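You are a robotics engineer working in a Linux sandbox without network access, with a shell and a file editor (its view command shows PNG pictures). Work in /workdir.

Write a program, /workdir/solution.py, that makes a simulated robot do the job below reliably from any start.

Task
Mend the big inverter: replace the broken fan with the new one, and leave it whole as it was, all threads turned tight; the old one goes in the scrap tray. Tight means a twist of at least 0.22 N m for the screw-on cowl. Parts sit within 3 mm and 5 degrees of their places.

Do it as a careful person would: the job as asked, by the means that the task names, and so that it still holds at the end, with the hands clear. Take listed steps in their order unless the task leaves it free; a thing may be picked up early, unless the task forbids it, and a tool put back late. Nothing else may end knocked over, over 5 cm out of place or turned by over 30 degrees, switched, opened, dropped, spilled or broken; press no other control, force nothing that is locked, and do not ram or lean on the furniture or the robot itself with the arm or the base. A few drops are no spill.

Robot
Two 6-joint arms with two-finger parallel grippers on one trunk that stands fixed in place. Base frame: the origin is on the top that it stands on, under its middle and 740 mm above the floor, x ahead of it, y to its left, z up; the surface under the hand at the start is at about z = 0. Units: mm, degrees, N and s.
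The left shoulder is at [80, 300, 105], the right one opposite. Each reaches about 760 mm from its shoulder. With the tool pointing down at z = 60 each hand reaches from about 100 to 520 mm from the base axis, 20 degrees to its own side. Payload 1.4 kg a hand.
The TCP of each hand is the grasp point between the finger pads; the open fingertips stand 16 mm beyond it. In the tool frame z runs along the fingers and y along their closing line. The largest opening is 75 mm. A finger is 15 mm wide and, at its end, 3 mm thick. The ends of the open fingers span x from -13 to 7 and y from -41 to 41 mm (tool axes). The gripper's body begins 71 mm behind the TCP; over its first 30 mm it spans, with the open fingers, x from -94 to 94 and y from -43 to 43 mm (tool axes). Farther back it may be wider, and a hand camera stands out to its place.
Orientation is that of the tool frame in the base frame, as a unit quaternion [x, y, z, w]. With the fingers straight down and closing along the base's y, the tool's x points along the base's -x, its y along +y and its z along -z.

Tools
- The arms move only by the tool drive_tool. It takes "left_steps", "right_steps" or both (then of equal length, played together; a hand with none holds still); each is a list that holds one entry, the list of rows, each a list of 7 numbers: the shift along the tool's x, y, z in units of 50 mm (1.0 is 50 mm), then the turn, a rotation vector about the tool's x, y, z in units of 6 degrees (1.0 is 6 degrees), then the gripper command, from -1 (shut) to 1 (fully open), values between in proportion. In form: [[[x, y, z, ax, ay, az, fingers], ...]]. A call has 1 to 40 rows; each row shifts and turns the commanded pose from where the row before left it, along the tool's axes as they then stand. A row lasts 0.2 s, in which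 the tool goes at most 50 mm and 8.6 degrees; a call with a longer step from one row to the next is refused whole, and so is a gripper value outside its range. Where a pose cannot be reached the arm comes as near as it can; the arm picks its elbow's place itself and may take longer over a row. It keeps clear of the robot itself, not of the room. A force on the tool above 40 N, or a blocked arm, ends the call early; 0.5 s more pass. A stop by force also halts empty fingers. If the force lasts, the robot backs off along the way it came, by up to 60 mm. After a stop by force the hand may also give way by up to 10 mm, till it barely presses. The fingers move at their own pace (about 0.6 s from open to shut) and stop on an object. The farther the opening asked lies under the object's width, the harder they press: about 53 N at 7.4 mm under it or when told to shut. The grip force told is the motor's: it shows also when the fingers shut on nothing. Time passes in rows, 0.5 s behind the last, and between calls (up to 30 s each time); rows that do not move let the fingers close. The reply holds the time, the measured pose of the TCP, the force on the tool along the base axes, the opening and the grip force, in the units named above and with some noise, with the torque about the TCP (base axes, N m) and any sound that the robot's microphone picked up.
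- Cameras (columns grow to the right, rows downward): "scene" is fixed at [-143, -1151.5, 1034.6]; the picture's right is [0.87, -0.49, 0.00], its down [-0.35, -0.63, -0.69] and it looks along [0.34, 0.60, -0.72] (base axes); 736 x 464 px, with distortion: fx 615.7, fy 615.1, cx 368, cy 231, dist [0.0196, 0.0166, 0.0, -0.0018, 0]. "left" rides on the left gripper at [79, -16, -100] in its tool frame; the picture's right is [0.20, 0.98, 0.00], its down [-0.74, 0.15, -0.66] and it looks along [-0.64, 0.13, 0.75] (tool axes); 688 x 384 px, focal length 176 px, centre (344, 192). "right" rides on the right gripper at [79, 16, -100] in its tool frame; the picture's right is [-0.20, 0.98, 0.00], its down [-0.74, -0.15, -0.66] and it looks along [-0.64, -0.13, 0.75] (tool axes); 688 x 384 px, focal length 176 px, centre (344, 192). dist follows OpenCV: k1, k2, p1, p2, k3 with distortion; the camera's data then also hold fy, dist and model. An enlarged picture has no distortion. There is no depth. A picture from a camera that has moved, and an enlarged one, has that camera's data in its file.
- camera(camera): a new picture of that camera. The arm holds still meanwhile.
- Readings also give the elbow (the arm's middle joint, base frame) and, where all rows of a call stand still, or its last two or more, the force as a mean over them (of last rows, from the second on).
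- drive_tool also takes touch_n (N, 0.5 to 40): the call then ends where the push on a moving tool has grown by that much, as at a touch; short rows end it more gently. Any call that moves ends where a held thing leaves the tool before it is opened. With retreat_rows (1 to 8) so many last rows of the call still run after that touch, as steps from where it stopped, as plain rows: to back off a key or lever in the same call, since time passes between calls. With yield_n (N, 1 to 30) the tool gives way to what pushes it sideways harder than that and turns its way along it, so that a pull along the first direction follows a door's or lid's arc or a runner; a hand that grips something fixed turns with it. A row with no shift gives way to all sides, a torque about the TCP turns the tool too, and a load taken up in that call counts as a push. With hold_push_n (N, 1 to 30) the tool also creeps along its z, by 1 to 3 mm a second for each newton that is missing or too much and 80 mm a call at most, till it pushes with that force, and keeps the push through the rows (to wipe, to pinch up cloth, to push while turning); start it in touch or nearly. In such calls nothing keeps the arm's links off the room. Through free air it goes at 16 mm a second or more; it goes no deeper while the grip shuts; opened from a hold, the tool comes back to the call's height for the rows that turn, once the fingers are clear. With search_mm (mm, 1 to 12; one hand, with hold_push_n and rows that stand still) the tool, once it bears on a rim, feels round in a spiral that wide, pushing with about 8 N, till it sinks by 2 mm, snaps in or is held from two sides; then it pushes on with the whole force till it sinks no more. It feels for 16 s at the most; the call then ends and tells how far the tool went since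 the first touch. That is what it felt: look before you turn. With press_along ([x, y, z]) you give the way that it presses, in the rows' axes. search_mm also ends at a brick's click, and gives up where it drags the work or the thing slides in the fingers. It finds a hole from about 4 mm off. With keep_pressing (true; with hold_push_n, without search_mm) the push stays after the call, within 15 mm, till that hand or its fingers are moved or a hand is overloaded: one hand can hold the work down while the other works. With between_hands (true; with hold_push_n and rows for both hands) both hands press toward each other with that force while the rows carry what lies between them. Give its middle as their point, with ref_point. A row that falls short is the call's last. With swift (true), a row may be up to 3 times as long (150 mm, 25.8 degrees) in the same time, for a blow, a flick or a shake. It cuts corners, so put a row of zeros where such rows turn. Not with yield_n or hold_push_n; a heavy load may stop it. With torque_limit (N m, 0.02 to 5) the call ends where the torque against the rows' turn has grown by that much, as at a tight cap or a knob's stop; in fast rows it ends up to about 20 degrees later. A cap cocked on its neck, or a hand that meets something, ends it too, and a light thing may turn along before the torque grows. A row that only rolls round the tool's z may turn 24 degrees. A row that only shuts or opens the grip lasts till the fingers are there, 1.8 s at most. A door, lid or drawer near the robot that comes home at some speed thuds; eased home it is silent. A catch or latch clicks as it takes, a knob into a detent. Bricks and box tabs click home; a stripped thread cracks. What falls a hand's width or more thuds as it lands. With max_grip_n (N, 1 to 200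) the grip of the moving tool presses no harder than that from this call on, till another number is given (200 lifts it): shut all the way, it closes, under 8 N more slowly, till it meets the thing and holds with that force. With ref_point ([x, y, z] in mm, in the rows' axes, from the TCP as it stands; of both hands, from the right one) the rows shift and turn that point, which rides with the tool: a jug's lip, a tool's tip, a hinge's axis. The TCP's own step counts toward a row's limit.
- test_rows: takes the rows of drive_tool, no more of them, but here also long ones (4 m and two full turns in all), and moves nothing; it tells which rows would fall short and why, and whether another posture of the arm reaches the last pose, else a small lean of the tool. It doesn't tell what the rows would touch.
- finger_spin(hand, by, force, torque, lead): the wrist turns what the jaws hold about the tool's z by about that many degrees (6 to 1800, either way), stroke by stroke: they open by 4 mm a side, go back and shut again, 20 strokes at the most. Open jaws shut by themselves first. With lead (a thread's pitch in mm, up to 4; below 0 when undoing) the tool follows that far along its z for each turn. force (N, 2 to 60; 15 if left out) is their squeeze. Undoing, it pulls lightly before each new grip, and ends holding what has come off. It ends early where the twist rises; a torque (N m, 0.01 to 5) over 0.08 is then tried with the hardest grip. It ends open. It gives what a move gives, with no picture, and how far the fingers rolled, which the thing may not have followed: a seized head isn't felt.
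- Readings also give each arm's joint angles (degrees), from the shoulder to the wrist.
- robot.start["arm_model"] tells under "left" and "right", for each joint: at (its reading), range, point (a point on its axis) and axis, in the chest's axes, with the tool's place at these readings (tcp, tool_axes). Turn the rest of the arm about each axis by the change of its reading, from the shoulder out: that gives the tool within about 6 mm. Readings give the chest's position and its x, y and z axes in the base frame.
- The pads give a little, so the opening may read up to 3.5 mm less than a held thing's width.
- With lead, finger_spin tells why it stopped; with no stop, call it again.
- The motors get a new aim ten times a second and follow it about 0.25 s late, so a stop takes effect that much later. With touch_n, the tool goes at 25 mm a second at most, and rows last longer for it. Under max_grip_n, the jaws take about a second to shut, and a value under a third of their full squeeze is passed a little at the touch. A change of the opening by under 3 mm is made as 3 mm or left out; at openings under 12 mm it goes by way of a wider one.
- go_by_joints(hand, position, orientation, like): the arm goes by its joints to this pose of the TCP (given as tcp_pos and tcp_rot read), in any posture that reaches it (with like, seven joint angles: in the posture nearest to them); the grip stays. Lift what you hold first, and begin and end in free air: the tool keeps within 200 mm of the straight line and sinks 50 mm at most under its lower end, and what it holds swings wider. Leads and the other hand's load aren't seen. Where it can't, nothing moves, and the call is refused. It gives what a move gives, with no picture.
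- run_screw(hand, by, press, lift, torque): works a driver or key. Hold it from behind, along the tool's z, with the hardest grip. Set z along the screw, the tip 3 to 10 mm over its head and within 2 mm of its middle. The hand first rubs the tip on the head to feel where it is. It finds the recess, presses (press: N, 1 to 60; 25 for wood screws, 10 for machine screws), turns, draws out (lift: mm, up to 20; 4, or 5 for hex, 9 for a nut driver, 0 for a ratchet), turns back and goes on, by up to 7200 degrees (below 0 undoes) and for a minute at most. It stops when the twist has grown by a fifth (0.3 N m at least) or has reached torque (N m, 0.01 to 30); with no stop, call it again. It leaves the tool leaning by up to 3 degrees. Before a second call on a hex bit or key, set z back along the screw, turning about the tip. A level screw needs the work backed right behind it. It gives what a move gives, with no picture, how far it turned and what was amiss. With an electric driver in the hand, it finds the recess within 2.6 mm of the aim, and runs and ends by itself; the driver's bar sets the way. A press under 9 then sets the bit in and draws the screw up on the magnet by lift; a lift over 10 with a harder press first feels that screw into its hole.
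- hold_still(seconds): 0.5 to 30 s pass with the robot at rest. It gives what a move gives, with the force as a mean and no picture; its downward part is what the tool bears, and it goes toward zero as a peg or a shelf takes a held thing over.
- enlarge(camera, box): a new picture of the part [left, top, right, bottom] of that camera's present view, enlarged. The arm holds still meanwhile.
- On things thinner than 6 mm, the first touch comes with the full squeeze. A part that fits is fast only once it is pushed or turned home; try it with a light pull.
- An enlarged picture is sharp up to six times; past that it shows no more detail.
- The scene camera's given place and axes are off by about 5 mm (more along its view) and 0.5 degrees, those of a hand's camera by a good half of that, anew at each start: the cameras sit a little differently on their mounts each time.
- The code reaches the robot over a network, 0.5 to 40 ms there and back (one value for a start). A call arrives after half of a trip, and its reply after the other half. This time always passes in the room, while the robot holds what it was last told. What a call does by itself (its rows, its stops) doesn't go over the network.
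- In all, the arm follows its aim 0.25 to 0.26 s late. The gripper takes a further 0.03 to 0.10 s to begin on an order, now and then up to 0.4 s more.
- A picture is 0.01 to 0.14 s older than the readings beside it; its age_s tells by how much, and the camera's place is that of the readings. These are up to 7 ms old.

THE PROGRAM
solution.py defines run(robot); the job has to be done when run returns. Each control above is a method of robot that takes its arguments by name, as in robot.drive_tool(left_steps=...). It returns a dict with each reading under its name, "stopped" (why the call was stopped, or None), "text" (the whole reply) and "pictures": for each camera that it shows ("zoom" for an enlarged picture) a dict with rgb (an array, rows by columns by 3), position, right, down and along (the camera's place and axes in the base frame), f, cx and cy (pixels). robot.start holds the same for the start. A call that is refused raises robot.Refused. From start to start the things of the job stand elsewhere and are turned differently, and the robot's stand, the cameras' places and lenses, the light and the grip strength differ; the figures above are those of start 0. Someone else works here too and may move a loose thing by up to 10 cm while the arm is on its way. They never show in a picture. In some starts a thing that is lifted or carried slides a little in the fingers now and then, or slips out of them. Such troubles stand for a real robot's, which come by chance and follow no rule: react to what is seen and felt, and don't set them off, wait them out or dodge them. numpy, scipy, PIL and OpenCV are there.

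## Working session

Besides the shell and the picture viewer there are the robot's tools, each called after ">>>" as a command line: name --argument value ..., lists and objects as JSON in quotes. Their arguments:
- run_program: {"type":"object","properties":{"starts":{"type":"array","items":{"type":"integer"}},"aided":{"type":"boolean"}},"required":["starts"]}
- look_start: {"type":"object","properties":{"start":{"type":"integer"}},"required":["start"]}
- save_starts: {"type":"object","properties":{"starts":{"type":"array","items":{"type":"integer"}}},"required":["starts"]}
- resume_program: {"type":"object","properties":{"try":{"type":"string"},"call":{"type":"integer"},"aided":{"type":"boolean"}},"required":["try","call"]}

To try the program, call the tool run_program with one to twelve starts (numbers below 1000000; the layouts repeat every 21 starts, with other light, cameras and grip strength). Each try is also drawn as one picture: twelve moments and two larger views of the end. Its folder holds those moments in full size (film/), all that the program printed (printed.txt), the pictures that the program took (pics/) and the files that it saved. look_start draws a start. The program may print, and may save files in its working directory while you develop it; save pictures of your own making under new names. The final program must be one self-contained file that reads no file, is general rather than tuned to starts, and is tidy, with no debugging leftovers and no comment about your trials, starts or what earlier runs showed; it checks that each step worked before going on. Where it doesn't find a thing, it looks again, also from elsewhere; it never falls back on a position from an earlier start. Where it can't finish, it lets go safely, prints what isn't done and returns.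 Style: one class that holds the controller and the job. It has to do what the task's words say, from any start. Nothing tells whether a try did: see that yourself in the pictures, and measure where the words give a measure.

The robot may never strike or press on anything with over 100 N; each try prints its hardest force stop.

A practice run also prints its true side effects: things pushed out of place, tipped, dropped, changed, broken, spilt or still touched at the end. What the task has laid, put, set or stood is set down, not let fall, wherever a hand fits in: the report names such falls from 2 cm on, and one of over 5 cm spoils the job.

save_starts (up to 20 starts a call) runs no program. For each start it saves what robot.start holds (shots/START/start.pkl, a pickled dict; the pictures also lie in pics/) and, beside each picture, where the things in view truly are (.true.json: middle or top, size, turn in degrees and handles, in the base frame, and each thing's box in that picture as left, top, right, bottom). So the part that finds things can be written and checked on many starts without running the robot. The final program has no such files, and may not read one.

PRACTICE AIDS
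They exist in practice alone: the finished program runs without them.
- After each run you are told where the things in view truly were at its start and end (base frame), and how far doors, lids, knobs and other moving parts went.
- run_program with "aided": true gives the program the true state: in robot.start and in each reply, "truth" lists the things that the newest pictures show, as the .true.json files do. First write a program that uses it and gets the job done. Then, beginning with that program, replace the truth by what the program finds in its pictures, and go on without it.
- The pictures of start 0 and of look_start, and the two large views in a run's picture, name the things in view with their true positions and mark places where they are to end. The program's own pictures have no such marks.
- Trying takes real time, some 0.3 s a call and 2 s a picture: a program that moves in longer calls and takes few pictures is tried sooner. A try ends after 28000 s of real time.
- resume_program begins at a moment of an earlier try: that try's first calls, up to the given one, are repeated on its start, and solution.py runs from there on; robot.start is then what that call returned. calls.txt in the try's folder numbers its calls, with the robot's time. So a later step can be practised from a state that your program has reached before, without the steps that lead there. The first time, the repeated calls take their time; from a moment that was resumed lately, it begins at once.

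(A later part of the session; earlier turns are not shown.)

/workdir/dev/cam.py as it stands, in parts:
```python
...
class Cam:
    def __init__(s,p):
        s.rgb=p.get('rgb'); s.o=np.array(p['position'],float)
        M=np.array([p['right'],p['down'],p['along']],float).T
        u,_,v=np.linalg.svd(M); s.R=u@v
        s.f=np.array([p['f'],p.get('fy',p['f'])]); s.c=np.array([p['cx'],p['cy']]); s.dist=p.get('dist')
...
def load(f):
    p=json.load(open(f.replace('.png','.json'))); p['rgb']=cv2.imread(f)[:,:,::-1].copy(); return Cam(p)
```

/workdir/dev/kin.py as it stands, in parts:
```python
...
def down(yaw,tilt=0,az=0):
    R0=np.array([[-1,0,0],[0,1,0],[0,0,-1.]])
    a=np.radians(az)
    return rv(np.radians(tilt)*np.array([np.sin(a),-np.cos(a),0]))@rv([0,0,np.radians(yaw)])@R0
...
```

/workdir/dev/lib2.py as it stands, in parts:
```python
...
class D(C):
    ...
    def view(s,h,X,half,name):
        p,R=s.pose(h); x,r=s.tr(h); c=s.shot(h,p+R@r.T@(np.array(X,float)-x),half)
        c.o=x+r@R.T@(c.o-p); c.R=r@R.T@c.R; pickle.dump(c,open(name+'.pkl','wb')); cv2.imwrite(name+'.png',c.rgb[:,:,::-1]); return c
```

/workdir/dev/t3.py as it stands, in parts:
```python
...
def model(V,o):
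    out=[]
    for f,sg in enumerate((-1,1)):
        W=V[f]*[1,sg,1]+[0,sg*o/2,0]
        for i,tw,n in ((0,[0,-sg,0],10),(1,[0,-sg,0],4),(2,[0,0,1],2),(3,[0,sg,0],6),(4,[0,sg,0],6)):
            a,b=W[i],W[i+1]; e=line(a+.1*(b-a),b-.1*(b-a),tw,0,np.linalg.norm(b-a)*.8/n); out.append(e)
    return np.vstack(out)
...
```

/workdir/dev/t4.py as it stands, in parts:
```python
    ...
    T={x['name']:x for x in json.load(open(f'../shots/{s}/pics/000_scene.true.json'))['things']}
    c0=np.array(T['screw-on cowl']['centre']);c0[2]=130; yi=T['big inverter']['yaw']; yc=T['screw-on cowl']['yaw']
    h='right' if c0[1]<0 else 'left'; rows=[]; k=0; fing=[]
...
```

View /workdir/pics/a.png

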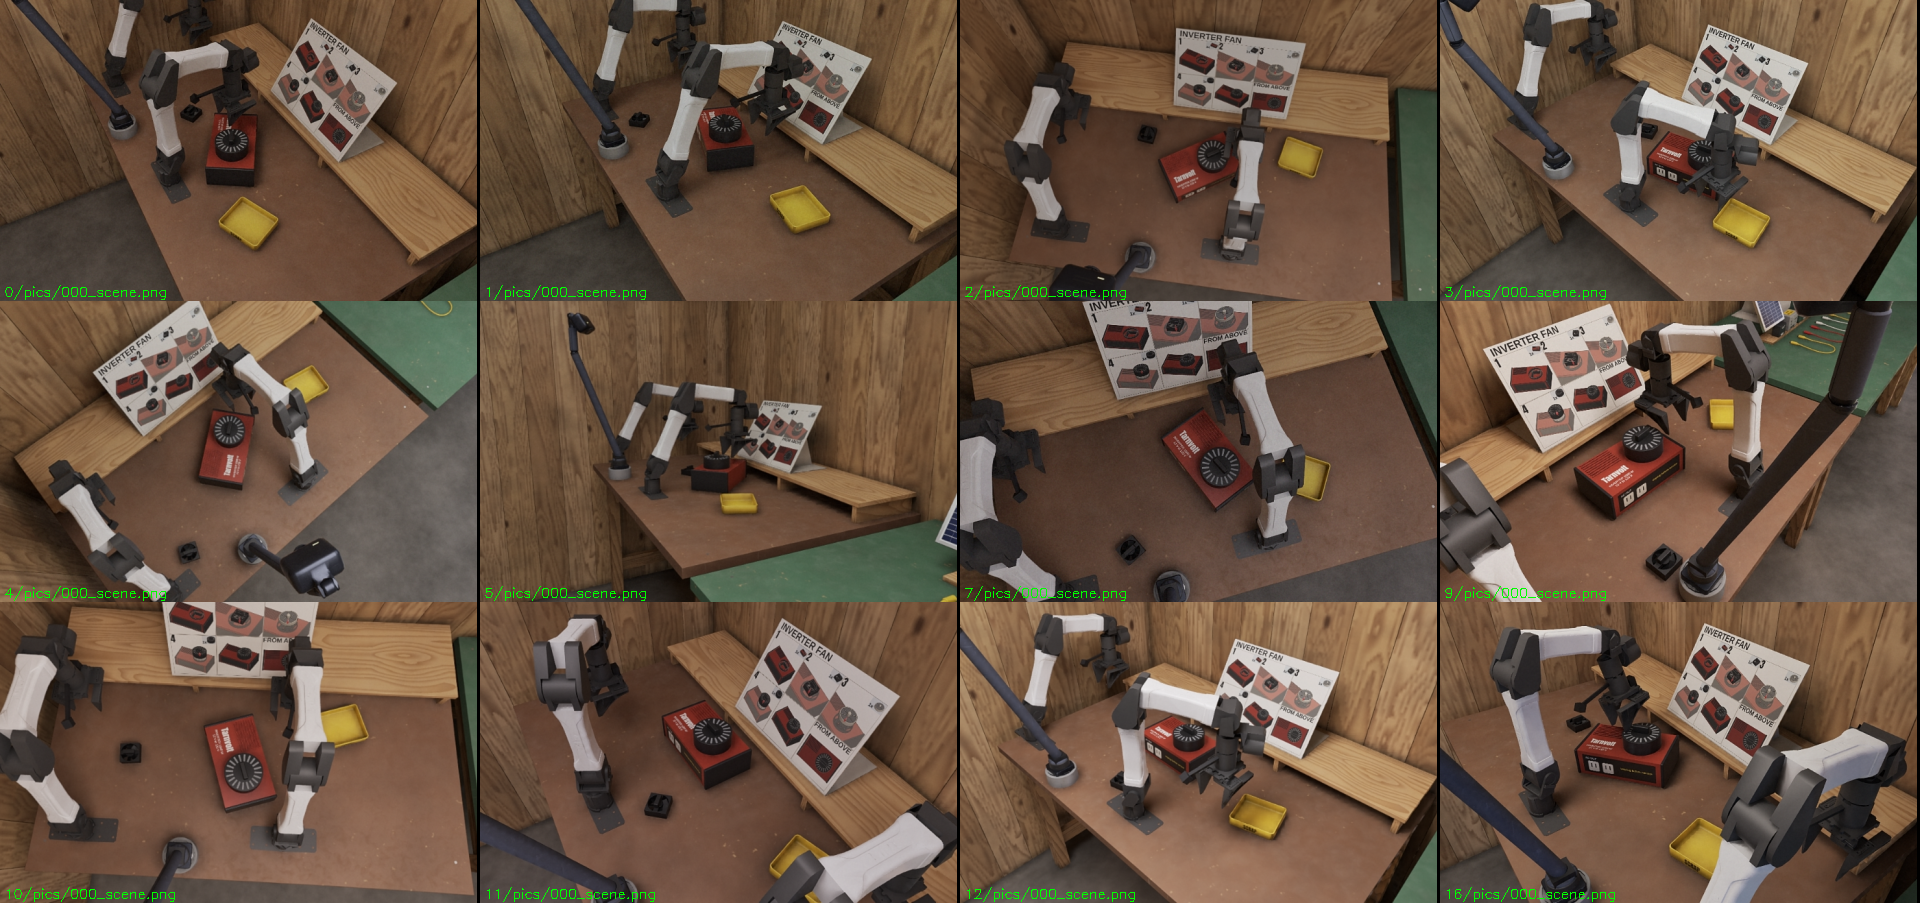

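```bash
mkdir -p /workdir/src; cd /workdir/src; cat > part1.py <<'E'
"""Mend the big inverter: cowl off, filter out, change the fan, filter in, cowl on tight.

Lengths are in mm and angles in degrees. A pose is a 4 x 4 matrix. The frame of a thing lies in
the middle of its underside, x along its grip bar; that of the inverter lies under its neck.
"""
from types import SimpleNamespace as Record

import cv2
import numpy as np
from scipy.ndimage import gaussian_filter1d, maximum_filter
from scipy.optimize import least_squares
from scipy.spatial import ConvexHull
from scipy.spatial.transform import Rotation

X, Y, Z = np.eye(3)


def frame(position=(0, 0, 0), axes=np.eye(3)):
    pose = np.eye(4)
    pose[:3, :3], pose[:3, 3] = axes, position
    return pose


def shift(x, y, z):
    return frame((x, y, z))


def turn(vector):
    return frame(axes=Rotation.from_rotvec(vector, degrees=True).as_matrix())


def upright(x, y, z, yaw):
    return shift(x, y, z) @ turn(yaw * Z)


def nudged(pose, step):
    """The pose shifted by step[:3] and turned about its own origin by step[3:]."""
    return frame(pose[:3, 3] + step[:3], turn(step[3:])[:3, :3] @ pose[:3, :3])


def gap(start, end):
    """The step that nudges one pose to another."""
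    spin = Rotation.from_matrix(end[:3, :3] @ start[:3, :3].T).as_rotvec(degrees=True)
    return np.r_[end[:3, 3] - start[:3, 3], spin]


def placed(pose, points):
    """Points of a frame, or of each in a stack of frames, in the frame that the pose is given in."""
    return points @ np.swapaxes(pose[..., :3, :3], -1, -2) + pose[..., None, :3, 3]


def heading(pose):
    return np.degrees(np.arctan2(pose[1, 0], pose[0, 0]))


def lean(pose):
    return np.degrees(np.arccos(np.clip(pose[2, 2], -1, 1)))


def wrapped(angle, period=360):
    return (angle + period / 2) % period - period / 2


def length(vectors):
    return np.linalg.norm(vectors, axis=-1)


def grid(*ranges):
    return np.stack(np.meshgrid(*ranges, indexing="ij"), -1).reshape(-1, len(ranges)).astype(float)


def around(half, step):
    return step * np.arange(-round(half / step), round(half / step) + 1)


def solid(corners):
    """A convex body, as its corners and the planes of its faces."""
    corners = np.array(corners, float)
    return Record(corners=corners, planes=np.unique(ConvexHull(corners).equations.round(5), axis=0))


def block(xs, ys, zs):
    return solid(grid(xs, ys, zs))


def drum(radii, zs, angles=range(0, 360, 20), middle=(0, 0)):
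    radius, angle, z = grid(radii, np.radians(angles), zs).T
    return solid(np.c_[middle[0] + radius * np.cos(angle), middle[1] + radius * np.sin(angle), z])


def edge(start, end, lighter, face=Z, count=1):
    """Samples of an edge: point, direction, way to its lighter side, normal that must face the camera."""
    start, end = np.array(start, float), np.array(end, float)
    return np.array([[start + (end - start) * (i + 0.5) / count, (end - start) / length(end - start), lighter, face]
                     for i in range(count)])


def spun(count, *edges):
    """Edges repeated evenly round z."""
    return np.vstack([np.vstack(edges) @ turn(360 * i / count * Z)[:3, :3].T for i in range(count)])


def circle(radius, z, lighter, face=Z, count=48):
    return spun(count, edge((radius, -1, z), (radius, 1, z), lighter, face))


def outline(half_x, half_y, z, outward, facing=0, step=4):
    """A rectangle, lighter outside (outward 1) or inside (-1), of walls that face the camera (1) or not (-1)."""
    x, y = half_x - 2, half_y - 2
    return spun(2, edge((half_x, -y, z), (half_x, y, z), outward * X, facing * X if facing else Z, round(2 * y / step)),
                edge((-x, half_y, z), (x, half_y, z), outward * Y, facing * Y if facing else Z, round(2 * x / step)))


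def stripes(count, inner, outer, half_width, z, samples):
    return spun(count, *[edge((inner, side * half_width, z), (outer, side * half_width, z), -side * Y, Z, samples)
                         for side in (1, -1)])


def fan_model(tint, hue, *edges):
    hole = circle(27.8, 25, X)
    return Record(
        top=25, radius=34, period=180, likeness=90, tint=tint, hue=hue,
        edges=np.vstack([hole[abs(hole[:, 0, 1]) > 8], *edges]),
        bar=np.vstack([outline(18, 6, 40.6, -1, 1, 3), stripes(2, 19, 26, 6, 25, 3)]),
        solids=[block((-30, 30), (-30, 30), (0, 25)), block((-18, 18), (-6, 6), (25, 41))],
        seat=55, hold=35.5, widths=(12, 36), grips=range(0, 360, 90), tilts=(-15, 0, 10, 20, 30), rise=50)


def inverter_model():
    body = [block((-178, -31), (-78, 78), (0, 85)), block((31, 88), (-78, 78), (0, 85)),
            block((-31, 31), (31, 78), (0, 85)), block((-31, 31), (-78, -31), (0, 85))]
    neck = [drum((46.5, 50.5), (85, 98), (a, a + 15, a + 30)) for a in range(0, 360, 30)]
    lid = outline(125, 75, 85, -1, 0, 10)
    lid[:, 0, 0] -= 45
    edges = [lid, circle(50.5, 98, X, -X), circle(50.5, 85, X, X), circle(46.5, 98, -X, X), circle(46.5, 85, -X, -X),
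             outline(34, 34, 86, 1)]
    return Record(top=85, radius=70, period=360, likeness=360, tint=(1, -0.5, -0.5), hue=(1, -1, 0),
                  edges=np.vstack(edges), bar=None, solids=body + neck)


NEUTRAL = (-1, 0, 1)
MODELS = {
    "inverter": inverter_model(),
    "cowl": Record(
        top=44, radius=55, period=180, likeness=18, tint=(0, 0.5, 0.5), hue=NEUTRAL,
        edges=np.vstack([stripes(20, 31.5, 48.5, 2.25, 44, 3), circle(30, 44, X, Z, 20), circle(50, 44, -X, Z, 20)]),
        bar=np.vstack([outline(24, 7, 63.5, -1, 1, 2), outline(24, 7, 44, 1, 1, 2)]),
        solids=[drum([55], (0, 44)), block((-24, 24), (-7, 7), (44, 64))],
        seat=86, hold=55.5, widths=(14, 48), grips=range(0, 360, 90), tilts=(0, 10, 20, 30), rise=36),
    "filter": Record(
        top=18, radius=45, period=60, likeness=60, tint=(0, 0.5, 0.5), hue=NEUTRAL,
        edges=np.vstack([stripes(6, 11, 39, 1.5, 18.5, 6), circle(41, 18, X), circle(45, 18, -X, -X)]), bar=None,
        solids=[drum([45], (0, 18)), drum([9], (18, 34))],
        seat=85, hold=29, widths=(17, 17), grips=range(0, 360, 30), tilts=(0, 10, 20, 30), rise=32),
    "old fan": fan_model((0, 0.4, 0.6), NEUTRAL, outline(30, 30, 25, -1)),
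    "new fan": fan_model((0.8, 0.2, 0), (-1.5, 0, 1), outline(30, 30, 25, 1, -1), outline(30, 30, 25, -1, 1),
                         outline(30, 30, 0, 1, 1)),
    "tray": Record(
        top=30, radius=60, period=180, likeness=180, tint=(0.2, 0.8, -1), hue=(0, 1, -1),
        edges=np.vstack([outline(70, 60, 30, -1, -1, 6), outline(70, 60, 0, -1, 1, 6)]), bar=None,
        solids=[block((-70, 70), (-60, 60), (0, 4))] + [block((s * 67, s * 70), (-60, 60), (0, 30)) for s in (1, -1)]
        + [block((-70, 70), (s * 57, s * 60), (0, 30)) for s in (1, -1)]),
}


def finger_solids(opening):
    corners = np.array([(6, 0, 17), (-6.5, 0, 17), (6, 3.5, 17), (-6.5, 3.5, 17), (-70, 0, -58), (-70, 24, -58),
                        (5, 0, -58), (5, 24, -58)])
    return [solid((corners + (0, opening / 2, 0)) * (1, side, 1)) for side in (1, -1)]


def finger_edges(opening, camera_side):
    """The fingertips' outline as the hand's camera sees it."""
    outlines = {-1: [(-24.1, 0.6, -5.1), (-6.2, 0.8, 16.6), (5.6, 1.05, 16.8), (5.7, 2.75, 16.8), (4.9, 6, 4.3),
                     (3.95, 9.05, -7.4)],
                1: [(-23.8, 0.75, -4.9), (-4.75, 0.65, 17.6), (5.1, 1.5, 16.45), (5.15, 3.2, 16.45), (4.8, 5.85, 4.25),
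                    (3.75, 8.55, -7.5)]}
    edges = []
    for nearness, corners in outlines.items():
        side = nearness * camera_side
        corners = (np.array(corners) + (0, opening / 2, 0)) * (1, side, 1)
        lighter = (-side * Y, -side * Y, Z, side * Y, side * Y)
        for start, end, way, count in zip(corners, corners[1:], lighter, (10, 4, 2, 6, 6)):
            edges.append(edge(start + 0.1 * (end - start), end - 0.1 * (end - start), way, -Z, count))
    return np.vstack(edges)


def camera_pose(picture):
    axes = Rotation.from_matrix(np.array([picture["right"], picture["down"], picture["along"]]).T).as_matrix()
    return frame(picture["position"], axes)


def view_of(picture, pose):
    return Record(rgb=np.asarray(picture["rgb"], np.float32), pose=pose, dist=picture.get("dist"),
                  focal=np.array([picture["f"], picture.get("fy", picture["f"])]),
                  centre=np.array([picture["cx"], picture["cy"]]))


def project(view, points):
    local = (points - view.pose[:3, 3]) @ view.pose[:3, :3]
    flat = local[..., :2] / np.maximum(local[..., 2:], 1)
    if view.dist is not None:
        square = np.minimum((flat ** 2).sum(-1, keepdims=True), 4)
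        flat = flat * (1 + square * (view.dist[0] + square * view.dist[1]))
    return flat * view.focal + view.centre


def pixels_per_mm(view, point):
    return view.focal[0] / max((point - view.pose[:3, 3]) @ view.pose[:3, 2], 30)


def sample(image, pixels, outside=0.0):
    """The image at rows and columns of pixel places."""
    pixels = np.clip(pixels, -9, 9999).astype(np.float32)
    return np.concatenate([cv2.remap(image, part, None, cv2.INTER_LINEAR, borderValue=(outside,) * 4)
                           for part in np.array_split(pixels, len(pixels) // 30000 + 1)])


def hidden(eye, points, bodies):
    """Which points lie behind one of the bodies, a list of (pose, solid, slack)."""
    covered = np.zeros(len(points), bool)
    for pose, body, slack in bodies:
        normals = body.planes[:, :3] @ pose[:3, :3].T
        height = (points - pose[:3, 3]) @ normals.T + body.planes[:, 3] - slack
        rate = (eye - points) @ normals.T + 1e-9
        enters = np.where(rate < 0, -height / rate, 0).max(1)
        leaves = np.where(rate > 0, -height / rate, 1).min(1)
        covered |= np.maximum(enters, 0) < np.minimum(leaves, 1)
    return covered


def visible(view, pose, edges, bodies=()):
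    points, eye = placed(pose, edges[:, 0]), view.pose[:3, 3]
    rays = (eye - points) / length(eye - points)[:, None]
    pixels = project(view, points)
    inside = ((pixels > 4) & (pixels < np.array(view.rgb.shape[1::-1]) - 5)).all(1)
    facing = (rays * (edges[:, 3] @ pose[:3, :3].T)).sum(1) > 0.05
    return edges[inside & facing & ~hidden(eye, points, bodies)]


def edge_pixels(view, pose, edges):
    """Where the samples fall in the picture, and the unit steps across to their lighter sides."""
    pixels, ahead, aside = (project(view, placed(pose, edges[:, 0] + 0.1 * way)) for way in (0, edges[:, 1], edges[:, 2]))
    across = (ahead - pixels)[:, ::-1] * (-1, 1)
    across *= (np.sign((across * (aside - pixels)).sum(1)) / (length(across) + 1e-12))[:, None]
    return pixels, across


def slope_field(view, tint, blur):
    """The picture's slopes in one tint, scaled so that any clear edge is about 1 long."""
    smooth = cv2.GaussianBlur(view.rgb, (0, 0), blur)
    slopes = np.dstack(np.gradient(smooth @ np.float32(tint))[::-1]) * blur / (smooth.mean(2, keepdims=True) + 15)
    return (slopes / (length(slopes)[..., None] + 0.025)).astype(np.float32)


def match(view, field, pose, edges, offsets, bodies=()):
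    """How well the edges lie on the picture's slopes, for the pose shifted by each of the offsets."""
    edges = visible(view, pose, edges, bodies)
    if len(edges) < 6:
        return np.zeros(len(offsets))
    across = edge_pixels(view, pose, edges)[1]
    slopes = sample(field, project(view, placed(pose, edges[:, 0]) + offsets[:, None]))
    return (slopes * across).sum((1, 2)) / (len(edges) + 6)


def find_edges(view, tint, pose, edges, reach):
    """For each sample the nearby point of the picture where it gets lighter fastest, and how clearly."""
    pixels, across = edge_pixels(view, pose, edges)
    steps = around(reach + 3, 0.5)
    lines = pixels[:, None] + steps[:, None] * across[:, None]
    colours = np.mean([sample(view.rgb, lines + side * across[:, None, ::-1] * (-1, 1)) for side in around(2, 1)], 0)
    slopes = 2 * gaussian_filter1d(colours @ tint, 1.8, axis=1, order=1)
    favoured = slopes * np.exp(-0.35 * (steps / reach) ** 2)
    best, row = favoured[:, 6:-6].argmax(1) + 6, np.arange(len(edges))
    before, peak, after = (slopes[row, best + i] for i in (-1, 0, 1))
    offset = steps[best] + 0.25 * np.clip((before - after) / np.minimum(before - 2 * peak + after, -1e-6), -2, 2)
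    clarity = peak / (colours[row, best].mean(1) + 15) * (peak + 0.2 >= np.maximum(before, after))
    return pixels + offset[:, None] * across, across, np.clip((clarity - 0.008) / 0.04, 0, 1)


def fit(view, tint, pose, edges, spread, bodies=(), reach=3.0):
    """Fit edges to a picture, from a pose that is known to within spread (six values).

    Gives the pose, the share of the visible samples that lie on an edge, and their number.
    """
    prior, firmness = pose, np.diag(np.array(spread, float) ** -2)
    scale = pixels_per_mm(view, placed(pose, edges[:, 0]).mean(0))
    for span in np.maximum([reach * scale, 0.7 * reach * scale, 0.4 * reach * scale, 3, 2], 2):
        shown = visible(view, pose, edges, bodies)
        if len(shown) < 12:
            return prior, 0.0, 0
        found, across, clarity = find_edges(view, tint, pose, shown, span)
        for narrowing in (2, 3, 4.5, 6):
            points = placed(pose, shown[:, 0])
            pixels = project(view, points)
            misses = ((found - pixels) * across).sum(1)
            rates = np.stack([((project(view, points + 0.01 * way) - pixels) * across).sum(1) for way in (X, Y, Z)], 1)
            rates = 100 * np.c_[rates, np.radians(np.cross(points - pose[:3, 3], rates))]
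            noise = max(0.8, span / narrowing)
            weighted = rates.T * clarity / (1 + (misses / noise) ** 2) ** 2 / noise ** 2
            pose = nudged(pose, np.linalg.solve(weighted @ rates + firmness,
                                                weighted @ misses + firmness @ gap(pose, prior)))
    good = (abs(misses) < 1.2) & (clarity > 0.1)
    return pose, good.mean(), int(good.sum())


def blobs(view, model, z, xs, ys, step=4.0):
    """Places, best first, where a patch of the thing's hue and size stands out on all sides."""
    xs, ys = (np.arange(low - 120, high + 120, step) for low, high in (xs, ys))
    points = grid(xs, ys, [z + model.top]).reshape(len(xs), len(ys), 3)
    hues = cv2.GaussianBlur(np.log(view.rgb + 8) @ np.float32(model.hue), (0, 0), 1)
    plan = sample(hues, project(view, points), np.nan)
    plan[np.isnan(plan)] = np.median(hues)
    x, y = np.meshgrid(*[around(1.6 * model.radius + 16, step)] * 2, indexing="ij")
    radius, sector = np.hypot(x, y), np.arctan2(y, x) // (np.pi / 4) % 8
    ring = (radius > 1.6 * model.radius) & (radius < 1.6 * model.radius + 16)
    inner, *outer = (cv2.filter2D(plan, -1, (mask / mask.sum()).astype(np.float32))
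                     for mask in [radius < 0.9 * model.radius] + [ring & (sector == i) for i in range(8)])
    contrast = inner - np.sort(outer, axis=0)[2:7].mean(0)
    border = round(120 / step)
    peaks = (contrast == maximum_filter(contrast, round(model.radius / step))) & (contrast > 0.04)
    peaks[:border] = peaks[-border:] = peaks[:, :border] = peaks[:, -border:] = False
    order = np.argsort(-contrast[peaks])
    return points[peaks][order] - model.top * Z, contrast[peaks][order]
E
cat > /workdir/dev/u1.py <<'E'
import sys,pickle; sys.path[:0]=['/workdir/dev','/workdir/src']
from part1 import *
import cam as oldcam
np.set_printoptions(precision=2,suppress=True,linewidth=170)
def oldview(f):
    c=pickle.load(open(f,'rb')); return Record(rgb=c.rgb.astype(np.float32),pose=frame(c.o,c.R),dist=None,focal=c.f,centre=c.c)
def own(name,pose): return [(pose,s,-0.6) for s in MODELS[name].solids]
def overlay(v,pose,E,bodies=(),k=1,im=None,col=(0,255,0)):
    if im is None: im=cv2.resize(np.ascontiguousarray((255*(v.rgb/255.)**.65).astype(np.uint8)[:,:,::-1]),None,fx=k,fy=k,interpolation=cv2.INTER_CUBIC)
    for u in (project(v,placed(pose,visible(v,pose,E,bodies)[:,0]))+.5)*k-.5: cv2.circle(im,(int(round(u[0])),int(round(u[1]))),1,col,-1)
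    return im
def dims(views,build,x0,tint,occ):
    """views: (view,pose). build(x)->edges"""
    x=np.array(x0,float); poses=[p for v,p in views]
    for it in range(4):
        obs=[]
        for i,(v,p0) in enumerate(views):
            E=build(x); B=occ(poses[i],i)
            if it==0: poses[i],q,n=fit(v,tint,p0,E,[3,3,1,.3,.3,3],B)
            tag=np.concatenate([E,np.tile(np.arange(len(E))[:,None,None],(1,1,3))],1); idx=visible(v,poses[i],tag,B)[:,4,0].astype(int)
            f,a,c=find_edges(v,tint,poses[i],E[idx],3 if it<2 else 2); obs.append((idx,f,a,c))
        def res(w):
            E=build(w[:len(x)]); o=[]
            for i,((v,p0),(idx,f,a,c)) in enumerate(zip(views,obs)):
                p=nudged(poses[i],w[len(x)+6*i:len(x)+6*i+6]); r=((f-project(v,placed(p,E[idx,0])))*a).sum(1)
                o+=[np.sqrt(c)*r/np.sqrt(1+(r/.7)**2),gap(p0,p)/[3,3,.7,.3,.3,3]]
            return np.concatenate(o+[(w[:len(x)]-x0)/3])
        S=least_squares(res,np.r_[x,np.zeros(6*len(views))]); x=S.x[:len(x)]
        poses=[nudged(p,S.x[len(x)+6*i:len(x)+6*i+6]) for i,p in enumerate(poses)]
    print(x,'+-',np.sqrt(np.diag(np.linalg.inv(S.jac.T@S.jac)))[:len(x)]*.5)
    for (v,p0),p in zip(views,poses): print('   ',gap(p0,p),fit(v,tint,p,build(x),[3,3,3,1,1,3],occ(p,0),1)[1:])
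    return x,poses
if __name__=='__main__':
    R='/workdir/runs/'; c=(252.4,-196.6)
    inv=upright(*c,0,-78); ims=[]
    V=[(oldview(R+f'014_start8/p{i}.pkl'),inv) for i in (1,2,3,4)]+[(oldview(R+f'013_start8/p{i}.pkl'),inv) for i in (1,2,3)]
    def b(x):
        lid=outline(125,75,85,-1,0,10); lid[:,0,0]=lid[:,0,0]*x[5]/125-x[7]; lid[:,0,1]*=x[6]/75
        rim=outline(34,34,86,1,-1); rim[:,0,:2]*=x[3]/34; rim[:,0,2]=x[4]
        rim2=outline(34,34,85,1,1); rim2[:,0,:2]*=x[8]/34
        return np.vstack([lid,circle(x[0],x[2],X,-X),circle(x[0],85,X,X),circle(x[1],x[2],-X,X),circle(x[1],85,-X,-X),rim,rim2])
    x,P=dims(V,b,[50.5,46.5,98,34,86,125,75,45,34],MODELS['inverter'].tint,lambda p,i:[(p,s,-1.5) for s in MODELS['inverter'].solids[4:]])
    ims+=[overlay(V[i][0],P[i],b(x),[(P[i],s,-1.5) for s in MODELS['inverter'].solids[4:]]) for i in (1,6)]
    V=[(oldview(R+f),upright(*c,85,-78)) for f in ('012_start8/f1.pkl','013_start8/f2.pkl','013_start8/f3.pkl','013_start8/f3b.pkl','013_start8/f4.pkl')]
    b=lambda x: np.vstack([stripes(6,11,39,x[0],x[1],6),circle(x[2],x[3],X),circle(x[4],x[3],-X,-X),circle(x[5],x[6],-X,-X,16)])
    x,P=dims(V,b,[1.5,18.5,41,18,45,8.5,34],MODELS['filter'].tint,lambda p,i:[(p,drum([8],(18,32)),0)])
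    ims+=[overlay(V[i][0],P[i],b(x)) for i in (1,4)]
    V=[(oldview(R+f'013_start8/p{i}.pkl'),upright(*c,55,-78)) for i in (1,2,3)]+[(oldview(R+'014_start8/g1.pkl'),upright(*c,55,-78))]
    def b(x):
        h=circle(x[0],25,X); o=outline(30,30,25,-1); o[:,0,:2]*=x[1]/30
        return np.vstack([h[abs(circle(28,25,X)[:,0,1])>8],o,stripes(2,19,26,x[2],25,3),outline(18,6,x[3],-1,1,3)])
    x,P=dims(V,b,[27.8,30,6,40.6],MODELS['old fan'].tint,lambda p,i:own('old fan',p)[1:]+own('inverter',inv))
    ims+=[overlay(V[i][0],P[i],b(x),own('old fan',P[i])[1:]+own('inverter',inv)) for i in (1,)]
    v=oldview(R+'014_start8/n3.pkl'); m=MODELS['new fan']; p=upright(460,61,0,-74)
    p,q,n=fit(v,m.tint,p,m.edges,[5,5,5,2,2,5],own('new fan',p),5); print(gap(upright(460,61,0,-74),p),q,n)
    ims.append(overlay(v,p,np.vstack([m.edges,m.bar]),own('new fan',p)))
    cv2.imwrite('/workdir/pics/a.png',np.vstack([np.hstack([cv2.resize(i,(688,384)) for i in ims[j:j+2]]) for j in (0,2,4)]))
E
cd /workdir; python3 dev/u1.py
```

```text
[ 50.27  46.68  97.65  34.91  84.66 124.93  75.38  45.08  34.98] +- [0.05 0.04 0.07 0.04 0.07 1.06 0.06 1.06 0.04]
    [ 0.45  0.45 -0.36  0.12  0.11  0.22] (np.float64(0.9583333333333334), 115)
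    [ 0.1  -2.99  0.11 -0.16  0.12 -0.18] (np.float64(0.956140350877193), 109)
    [-1.26  3.11 -0.18  0.04  0.34  0.97] (np.float64(0.9090909090909091), 100)
    [-1.2   0.48  0.67 -0.04  0.29  0.6 ] (np.float64(0.9444444444444444), 136)
    [ 1.4  -0.26 -0.67  0.    0.02  0.17] (np.float64(0.9733333333333334), 146)
    [ 0.52 -2.74  0.05 -0.25  0.06  0.  ] (np.float64(0.9322033898305084), 165)
    [-1.95  1.88  0.62  0.01  0.33  0.83] (np.float64(0.925), 148)
[ 1.62 20.1  40.84 19.27 45.06  8.68 33.88] +- [0.01 0.54 0.17 0.55 0.18 0.09 0.51]
    [-0.34  0.23  0.15  0.08  0.06  0.45] (np.float64(0.8709677419354839), 135)
    [ 0.65  0.32 -0.51  0.16  0.07  0.3 ] (np.float64(0.8881987577639752), 143)
    [ 0.25 -1.24  0.08 -0.    0.02 -0.02] (np.float64(0.8910256410256411), 139)
    [ 0.21  0.71  0.08  0.08 -0.03  0.77] (np.float64(0.9064748201438849), 126)
    [-0.2   1.05  0.36  0.03  0.02  0.47] (np.float64(0.7973856209150327), 122)
[27.93 30.02  6.22 42.33] +- [0.04 0.04 0.03 0.34]
    [ 1.3  -0.29 -0.54  0.01  0.06  0.23] (np.float64(0.8632478632478633), 101)
    [ 0.57 -2.39 -0.08 -0.05 -0.04  0.03] (np.float64(0.8932038834951457), 92)
    [-1.54  1.83  0.39 -0.    0.04  0.77] (np.float64(0.9223300970873787), 95)
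    [-0.91  2.31  0.54 -0.16  0.16  0.4 ] (np.float64(0.7572815533980582), 78)
[-3.3   2.06  4.31  2.81  2.    0.54] 0.3723404255319149 35
```

View /workdir/pics/a.png

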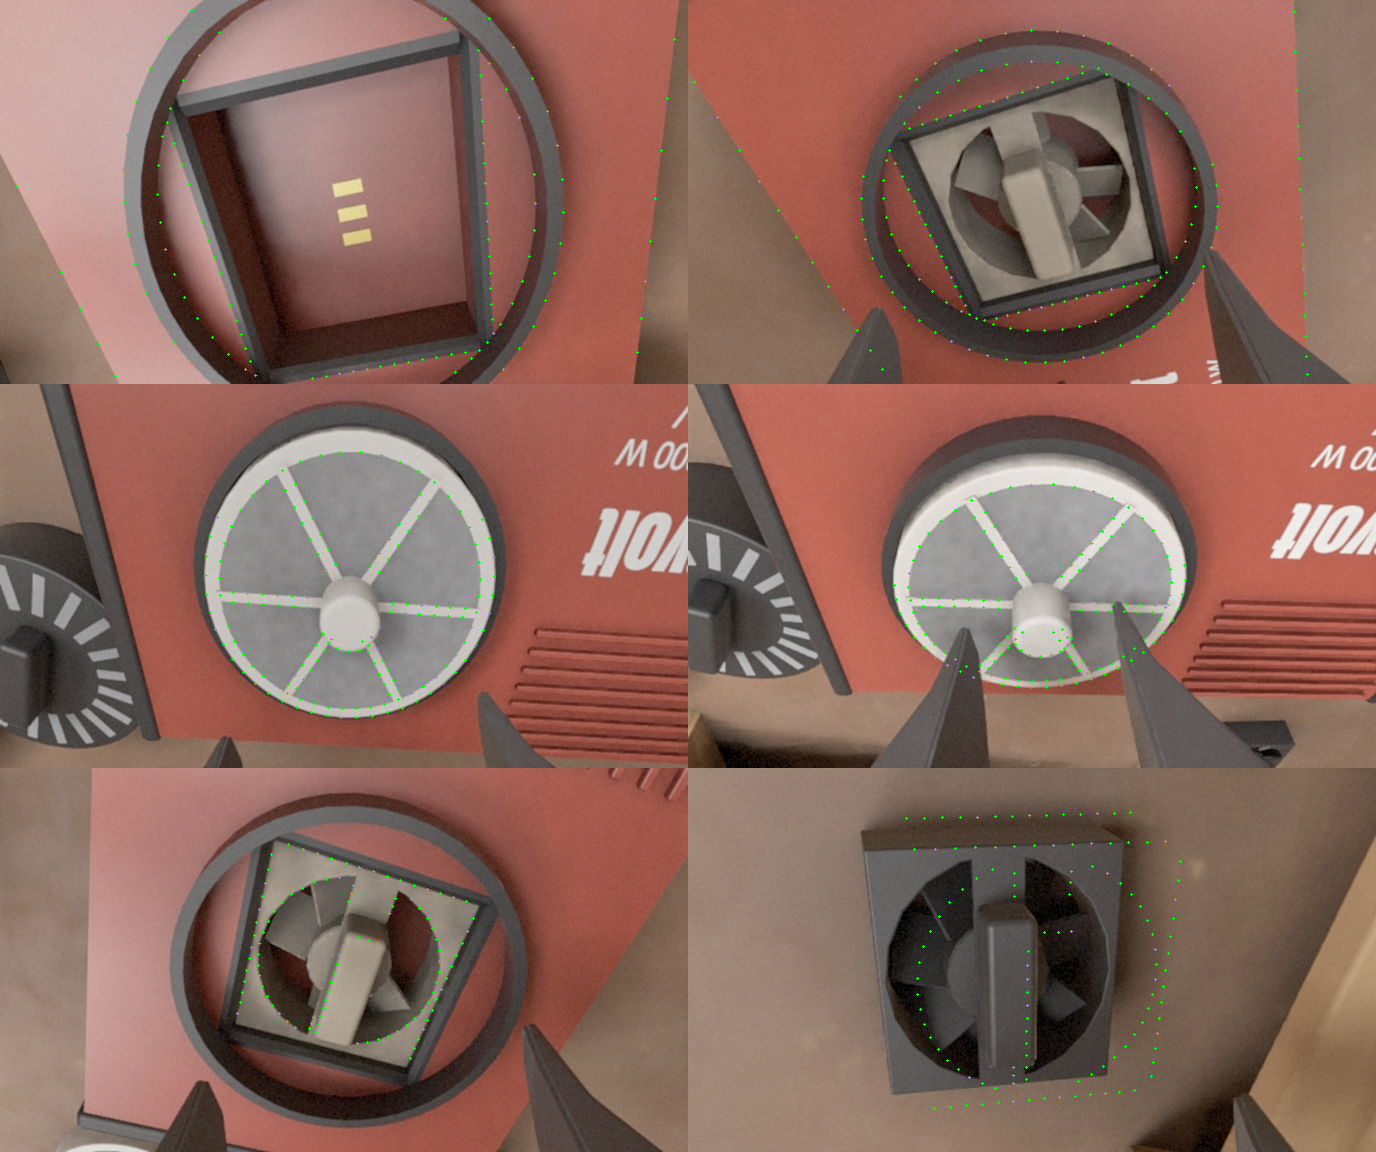

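```bash
cd /workdir/src; python3 - <<'E'
s=open('part1.py').read()
s=s.replace("circle(50.5, 98, X, -X), circle(50.5, 85, X, X), circle(46.5, 98, -X, X), circle(46.5, 85, -X, -X),\n             outline(34, 34, 86, 1)]","circle(50.3, 98, X, -X), circle(50.3, 85, X, X), circle(46.7, 98, -X, X), circle(46.7, 85, -X, -X),\n             outline(35, 35, 85, 1)]")
s=s.replace("outline(125, 75, 85, -1, 0, 10)","outline(125, 75.2, 85, -1, 0, 10)")
s=s.replace("stripes(6, 11, 39, 1.5, 18.5, 6), circle(41, 18, X), circle(45, 18, -X, -X)","stripes(6, 11, 39, 1.6, 19.8, 6), circle(40.9, 19, X), circle(45.1, 19, -X, -X)")
s=s.replace("top=18, radius=45","top=19, radius=45").replace("drum([45], (0, 18)), drum([9], (18, 34))","drum([45], (0, 19)), drum([9], (19, 34))").replace("hold=29,","hold=30,")
s=s.replace("circle(27.8, 25, X)","circle(27.9, 25, X)").replace("outline(18, 6, 40.6, -1, 1, 3), stripes(2, 19, 26, 6, 25, 3)","outline(17.7, 5.7, 41, -1, 1, 3), stripes(2, 19, 26, 6.1, 25, 3)")
open('part1.py','w').write(s)
E
cat > part2.py <<'E'


FLIP = turn(180 * Y)
STEADY = (3, 3, 3, 0.4, 0.4, 4)
LOOSE = (20, 20, 20, 6, 6, 10)


def arm_lengths(model, chest):
    """The arm's base and link vectors, read off its model at the posture with the tool straight down."""
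    joints, pose, points = (0, 1, 3, 4, 5, 6), np.eye(4), []
    for joint, angle in zip(joints, (0, 0, 90, 90, 90, 0)):
        point, axis = np.array(model["point"][joint]), np.array(model["axis"][joint])
        points.append(placed(pose, point[None])[0])
        pose = pose @ frame(point) @ turn(axis / length(axis) * (angle - model["at"][joint])) @ frame(-point)
    tcp = placed(pose, np.array([model["tcp"]]))[0]
    base, wrist = points[0] * (1, 1, 0), np.r_[points[5][:2], points[4][2]]
    links = np.diff([base, *points[1:4], wrist], axis=0) * (1, 0, 1)
    limits = np.array(model["range"], float)[list(joints)]
    limits[0] = np.array([-1, 1]) * abs(limits[0]).min()
    return Record(base=base + chest, links=links, offset=(tcp - wrist) * (-1, 0, -1), limits=limits)


def forward(build, joints):
    """The tool's poses for rows of joint angles."""
    q = np.atleast_2d(joints)
    pitches = np.cumsum(np.c_[np.zeros(len(q)), q[:, 1:4] - (0, 90, 90)], axis=1)
    wrist = sum(Rotation.from_euler("ZY", np.c_[q[:, 0], pitch], degrees=True).apply(link)
                for pitch, link in zip(pitches.T, build.links))
    axes = (Rotation.from_euler("ZY", np.c_[q[:, 0], pitches[:, 3]], degrees=True)
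            * Rotation.from_euler("XZ", np.c_[90 - q[:, 4], -q[:, 5]], degrees=True)).as_matrix() @ FLIP[:3, :3]
    poses = np.tile(np.eye(4), (len(q), 1, 1))
    poses[:, :3, :3], poses[:, :3, 3] = axes, build.base + wrist + axes @ build.offset
    return poses


def backward(build, poses):
    """Rows of joint angles for the tool's poses; an arm that is too short is left stretched."""
    poses = np.reshape(poses, (-1, 4, 4))
    wrist = poses[:, :3, 3] - poses[:, :3, :3] @ build.offset - build.base
    swing = np.degrees(np.arctan2(wrist[:, 1], wrist[:, 0]))
    local = Rotation.from_rotvec(np.outer(-swing, Z), degrees=True).as_matrix() @ poses[:, :3, :3] @ FLIP[:3, :3]
    pitch = np.arctan2(local[:, 0, 2], local[:, 2, 2])
    side = np.degrees(np.arcsin(np.clip(local[:, 1, 2], -1, 1)))
    roll = np.degrees(np.arctan2(local[:, 1, 0], local[:, 1, 1]))
    shoulder, upper, fore, hand = build.links @ (1, 0, -1j)
    span = length(wrist[:, :2]) - 1j * wrist[:, 2] - shoulder - hand * np.exp(1j * pitch)
    bend = np.arccos(np.clip((abs(span) ** 2 - abs(upper) ** 2 - abs(fore) ** 2) / (2 * abs(upper * fore)), -1, 1))
    elbow = bend - np.angle(fore / upper)
    lift = np.angle(span / (upper + fore * np.exp(1j * elbow)))
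    lift, elbow, pitch = np.degrees([lift, elbow, pitch])
    return np.c_[swing, lift, elbow + 90, pitch - lift - elbow + 90, 90 + side, -roll]
E
cat part1.py part2.py > /tmp/core.py; cd /workdir; cat > dev/u2.py <<'E'
import sys,pickle,glob,json; sys.path[:0]=['/workdir/dev','/tmp']
from core import *
np.set_printoptions(precision=2,suppress=True,linewidth=170)
def start(s): return pickle.load(open(f'/workdir/shots/{s}/start.pkl','rb'))
def rpose(d,h): return frame(d[h+'_tcp_pos'],Rotation.from_quat(d[h+'_tcp_rot']).as_matrix())
if __name__=='__main__':
  for s in (0,3,11):
    d=start(s)
    for h in ('left','right'):
        b=arm_lengths(d['arm_model'][h],np.array(d['chest position'])); T=rpose(d,h); q=backward(b,T)
        print(q[0],d[h+'_joint angles'],gap(forward(b,q)[0],T),b.base,b.links.ravel(),b.offset)
        print('    ',(np.linalg.inv(T)@camera_pose(d['pictures'][h]))[:3].ravel())
  L=pickle.load(open('/workdir/runs/014_start8/log.pkl','rb'))
  for l in L[-6:]: print(l[0],l[2].get('right_joint angles'),l[2].get('right_tcp_rot'),backward(arm_lengths(start(8)['arm_model']['right'],np.array([0,0,105])),rpose(l[2],'right')) if 'right_tcp_pos' in l[2] else l[3])
E
python3 dev/u2.py
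```

```text
[-0.27 24.75 75.36 79.55 90.45 -0.85] [0.3, 24.6, 0.0, 75.5, 79.4, 89.6, 0.8] [ 0.  0. -0. -0.  0. -0.] [ 60.1 299.9 105. ] [ 20.    -0.     0.    -0.03  -0.   264.05 244.96   0.    60.01   0.06  -0.   -74.01] [ 44.     0.   166.37]
     [  0.2   -0.74  -0.64  78.57   0.98   0.15   0.13 -16.41  -0.    -0.66   0.75 -99.84]
[11.42  3.75 99.52 76.42 89.59 10.97] [11.4, 3.8, 0.0, 99.4, 76.5, 89.6, 10.9] [-0.  0. -0. -0.  0.  0.] [  60.1 -300.1  105. ] [ 20.     0.     0.    -0.07  -0.   264.08 245.08   0.    59.97   0.01  -0.   -73.99] [ 44.05   0.   166.27]
     [ -0.2   -0.74  -0.64  77.68   0.98  -0.15  -0.13  16.32  -0.    -0.66   0.75 -99.19]
[-0.21 24.58 74.98 79.98 90.45 -0.67] [0.2, 24.7, 0.0, 74.9, 80.1, 89.6, 0.7] [-0.  0. -0.  0.  0. -0.] [ 60.  299.7 105. ] [ 20.    -0.     0.     0.01  -0.   264.04 244.95  -0.    59.97   0.08   0.   -73.96] [ 44.07  -0.   166.36]
     [   0.2    -0.74   -0.64   78.03    0.98    0.15    0.13  -16.07   -0.     -0.66    0.75 -100.1 ]
[-58.92   0.83 102.28  76.24  89.59 -58.46] [-59.0, 0.9, 0.0, 102.2, 76.3, 89.6, -58.5] [-0.  0.  0.  0.  0. -0.] [  60.  -300.3  105. ] [ 19.96   0.     0.     0.06   0.   264.04 244.97  -0.    59.98   0.    -0.   -74.03] [ 44.02   0.   166.24]
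     [ -0.2   -0.74  -0.64  77.86   0.98  -0.15  -0.13  16.78  -0.    -0.66   0.75 -98.84]
[ 58.98   1.39 100.56  77.88  89.63  58.52] [-59.0, 1.3, 0.0, 100.7, 77.7, 90.4, -58.4] [-0.  0. -0.  0.  0. -0.] [ 60.  299.9 104.7] [ 19.96  -0.     0.     0.02  -0.   264.07 244.97   0.    60.02   0.01   0.   -74.05] [ 43.96   0.   166.33]
     [  0.2   -0.74  -0.64  78.44   0.98   0.15   0.13 -16.57   0.    -0.66   0.75 -99.89]
[ 0.26 24.96 72.62 82.18 89.66  0.49] [0.2, 24.9, 0.0, 72.8, 82.0, 89.6, 0.4] [-0.  0. -0. -0.  0.  0.] [  60.  -300.1  104.7] [ 20.     0.     0.    -0.02  -0.   264.01 244.99   0.    60.05  -0.01  -0.   -74.02] [ 43.93   0.   166.34]
     [ -0.2   -0.74  -0.65  77.87   0.98  -0.15  -0.13  16.48  -0.    -0.66   0.75 -99.21]
enlarge None None {'zoom': {'position': array([ 254.6, -234.2,  244.2]), 'right': array([-1.  ,  0.  ,  0.04]), 'down': array([0.02, 0.8 , 0.61]), 'along': array([-0.03,  0.61, -0.8 ]), 'f': 572.3, 'cx': 391.2, 'cy': 527.2, 'age_s': 0.056}}
drive_tool [37.0, -4.6, 0.0, 103.9, 83.8, 91.2, -67.5] [0.791, -0.612, 0.003, 0.029] [[ 37.04  -4.61 103.9   83.82  91.2  -67.47]]
enlarge None None {'zoom': {'position': array([ 269.6, -278.8,  252.3]), 'right': array([-1.  , -0.05,  0.03]), 'down': array([-0.02,  0.78,  0.62]), 'along': array([-0.06,  0.62, -0.78]), 'f': 710.9, 'cx': 331.9, 'cy': 428.5, 'age_s': 0.052}}
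drive_tool [27.3, -6.4, 0.0, 97.9, 83.4, 91.1, -5.5] [-0.282, 0.959, -0.001, 0.045] [[27.3  -6.35 97.92 83.39 91.09 -5.52]]
drive_tool [35.9, 58.3, 0.0, 27.1, 87.5, 90.9, 94.5] [0.489, 0.87, 0.053, 0.033] [[35.88 58.21 27.34 87.35 90.89 94.51]]
enlarge None None {'zoom': {'position': array([416.7, 105. , 183.7]), 'right': array([0.94, 0.33, 0.12]), 'down': array([ 0.18, -0.75,  0.64]), 'along': array([ 0.3 , -0.57, -0.76]), 'f': 746.9, 'cx': 344.0, 'cy': 442.6, 'age_s': 0.034}}
```

```bash
cd /workdir; cat > dev/u3.py <<'E'
from u2 import *
for run,h in (('014_start8','right'),('010_start8','right'),('010_start11','left'),('010_start0','right')):
    L=pickle.load(open(f'/workdir/runs/{run}/log.pkl','rb')); out=[]
    for l in L:
        if h+'_tcp_pos' in l[2]: T=rpose(l[2],h)
        for k,p in l[3].items():
            if l[1].get('camera')==h: M=np.linalg.inv(T)@camera_pose(p); out.append(np.r_[M[:3,3],Rotation.from_matrix(M[:3,:3]).as_rotvec(degrees=True)])
    out=np.array(out); print(run,len(out),np.median(out,0),out.std(0)); print(out[:5])
E
python3 dev/u3.py
```

```text
014_start8 8 [ 79.49  16.17 -98.94 -29.54 -36.26  96.83] [0.85 0.71 0.27 0.08 0.06 0.08]
[[ 79.65  16.99 -98.58 -29.6  -36.29  96.85]
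 [ 79.69  17.13 -98.94 -29.57 -36.33  96.81]
 [ 79.33  15.26 -99.35 -29.45 -36.16  96.81]
 [ 79.87  15.54 -98.94 -29.62 -36.27  96.86]
 [ 77.65  15.78 -99.14 -29.37 -36.21  96.98]]
010_start8 20 [ 79.85  15.63 -99.31 -29.51 -36.25  96.84] [0.59 0.7  0.28 0.06 0.05 0.05]
[[ 79.92  15.69 -99.31 -29.52 -36.33  96.92]
 [ 79.91  16.81 -99.31 -29.42 -36.26  96.86]
 [ 79.45  17.72 -99.33 -29.5  -36.24  96.8 ]
 [ 80.25  16.76 -99.16 -29.48 -36.25  96.77]
 [ 79.77  15.76 -99.32 -29.48 -36.34  96.88]]
010_start11 23 [ 78.48 -16.49 -99.96 -34.36 -28.06  74.7 ] [0.19 0.22 0.2  0.08 0.05 0.04]
[[  77.96  -16.4   -99.86  -34.41  -28.08   74.7 ]
 [  78.48  -16.6   -99.76  -34.36  -28.09   74.72]
 [  78.77  -16.45 -100.28  -34.19  -28.02   74.7 ]
 [  78.26  -16.73  -99.9   -34.21  -28.1    74.66]
 [  78.18  -16.62  -99.96  -34.42  -28.01   74.61]]
010_start0 20 [ 78.1   16.7  -98.91 -29.58 -36.24  96.85] [0.33 0.29 0.21 0.06 0.07 0.04]
[[ 78.21  16.74 -99.04 -29.57 -36.2   96.89]
 [ 78.13  16.18 -98.92 -29.6  -36.33  96.85]
 [ 78.04  15.99 -99.05 -29.43 -36.31  96.84]
 [ 78.07  16.56 -99.22 -29.51 -36.29  96.93]
 [ 78.01  16.95 -98.99 -29.53 -36.26  96.94]]
```

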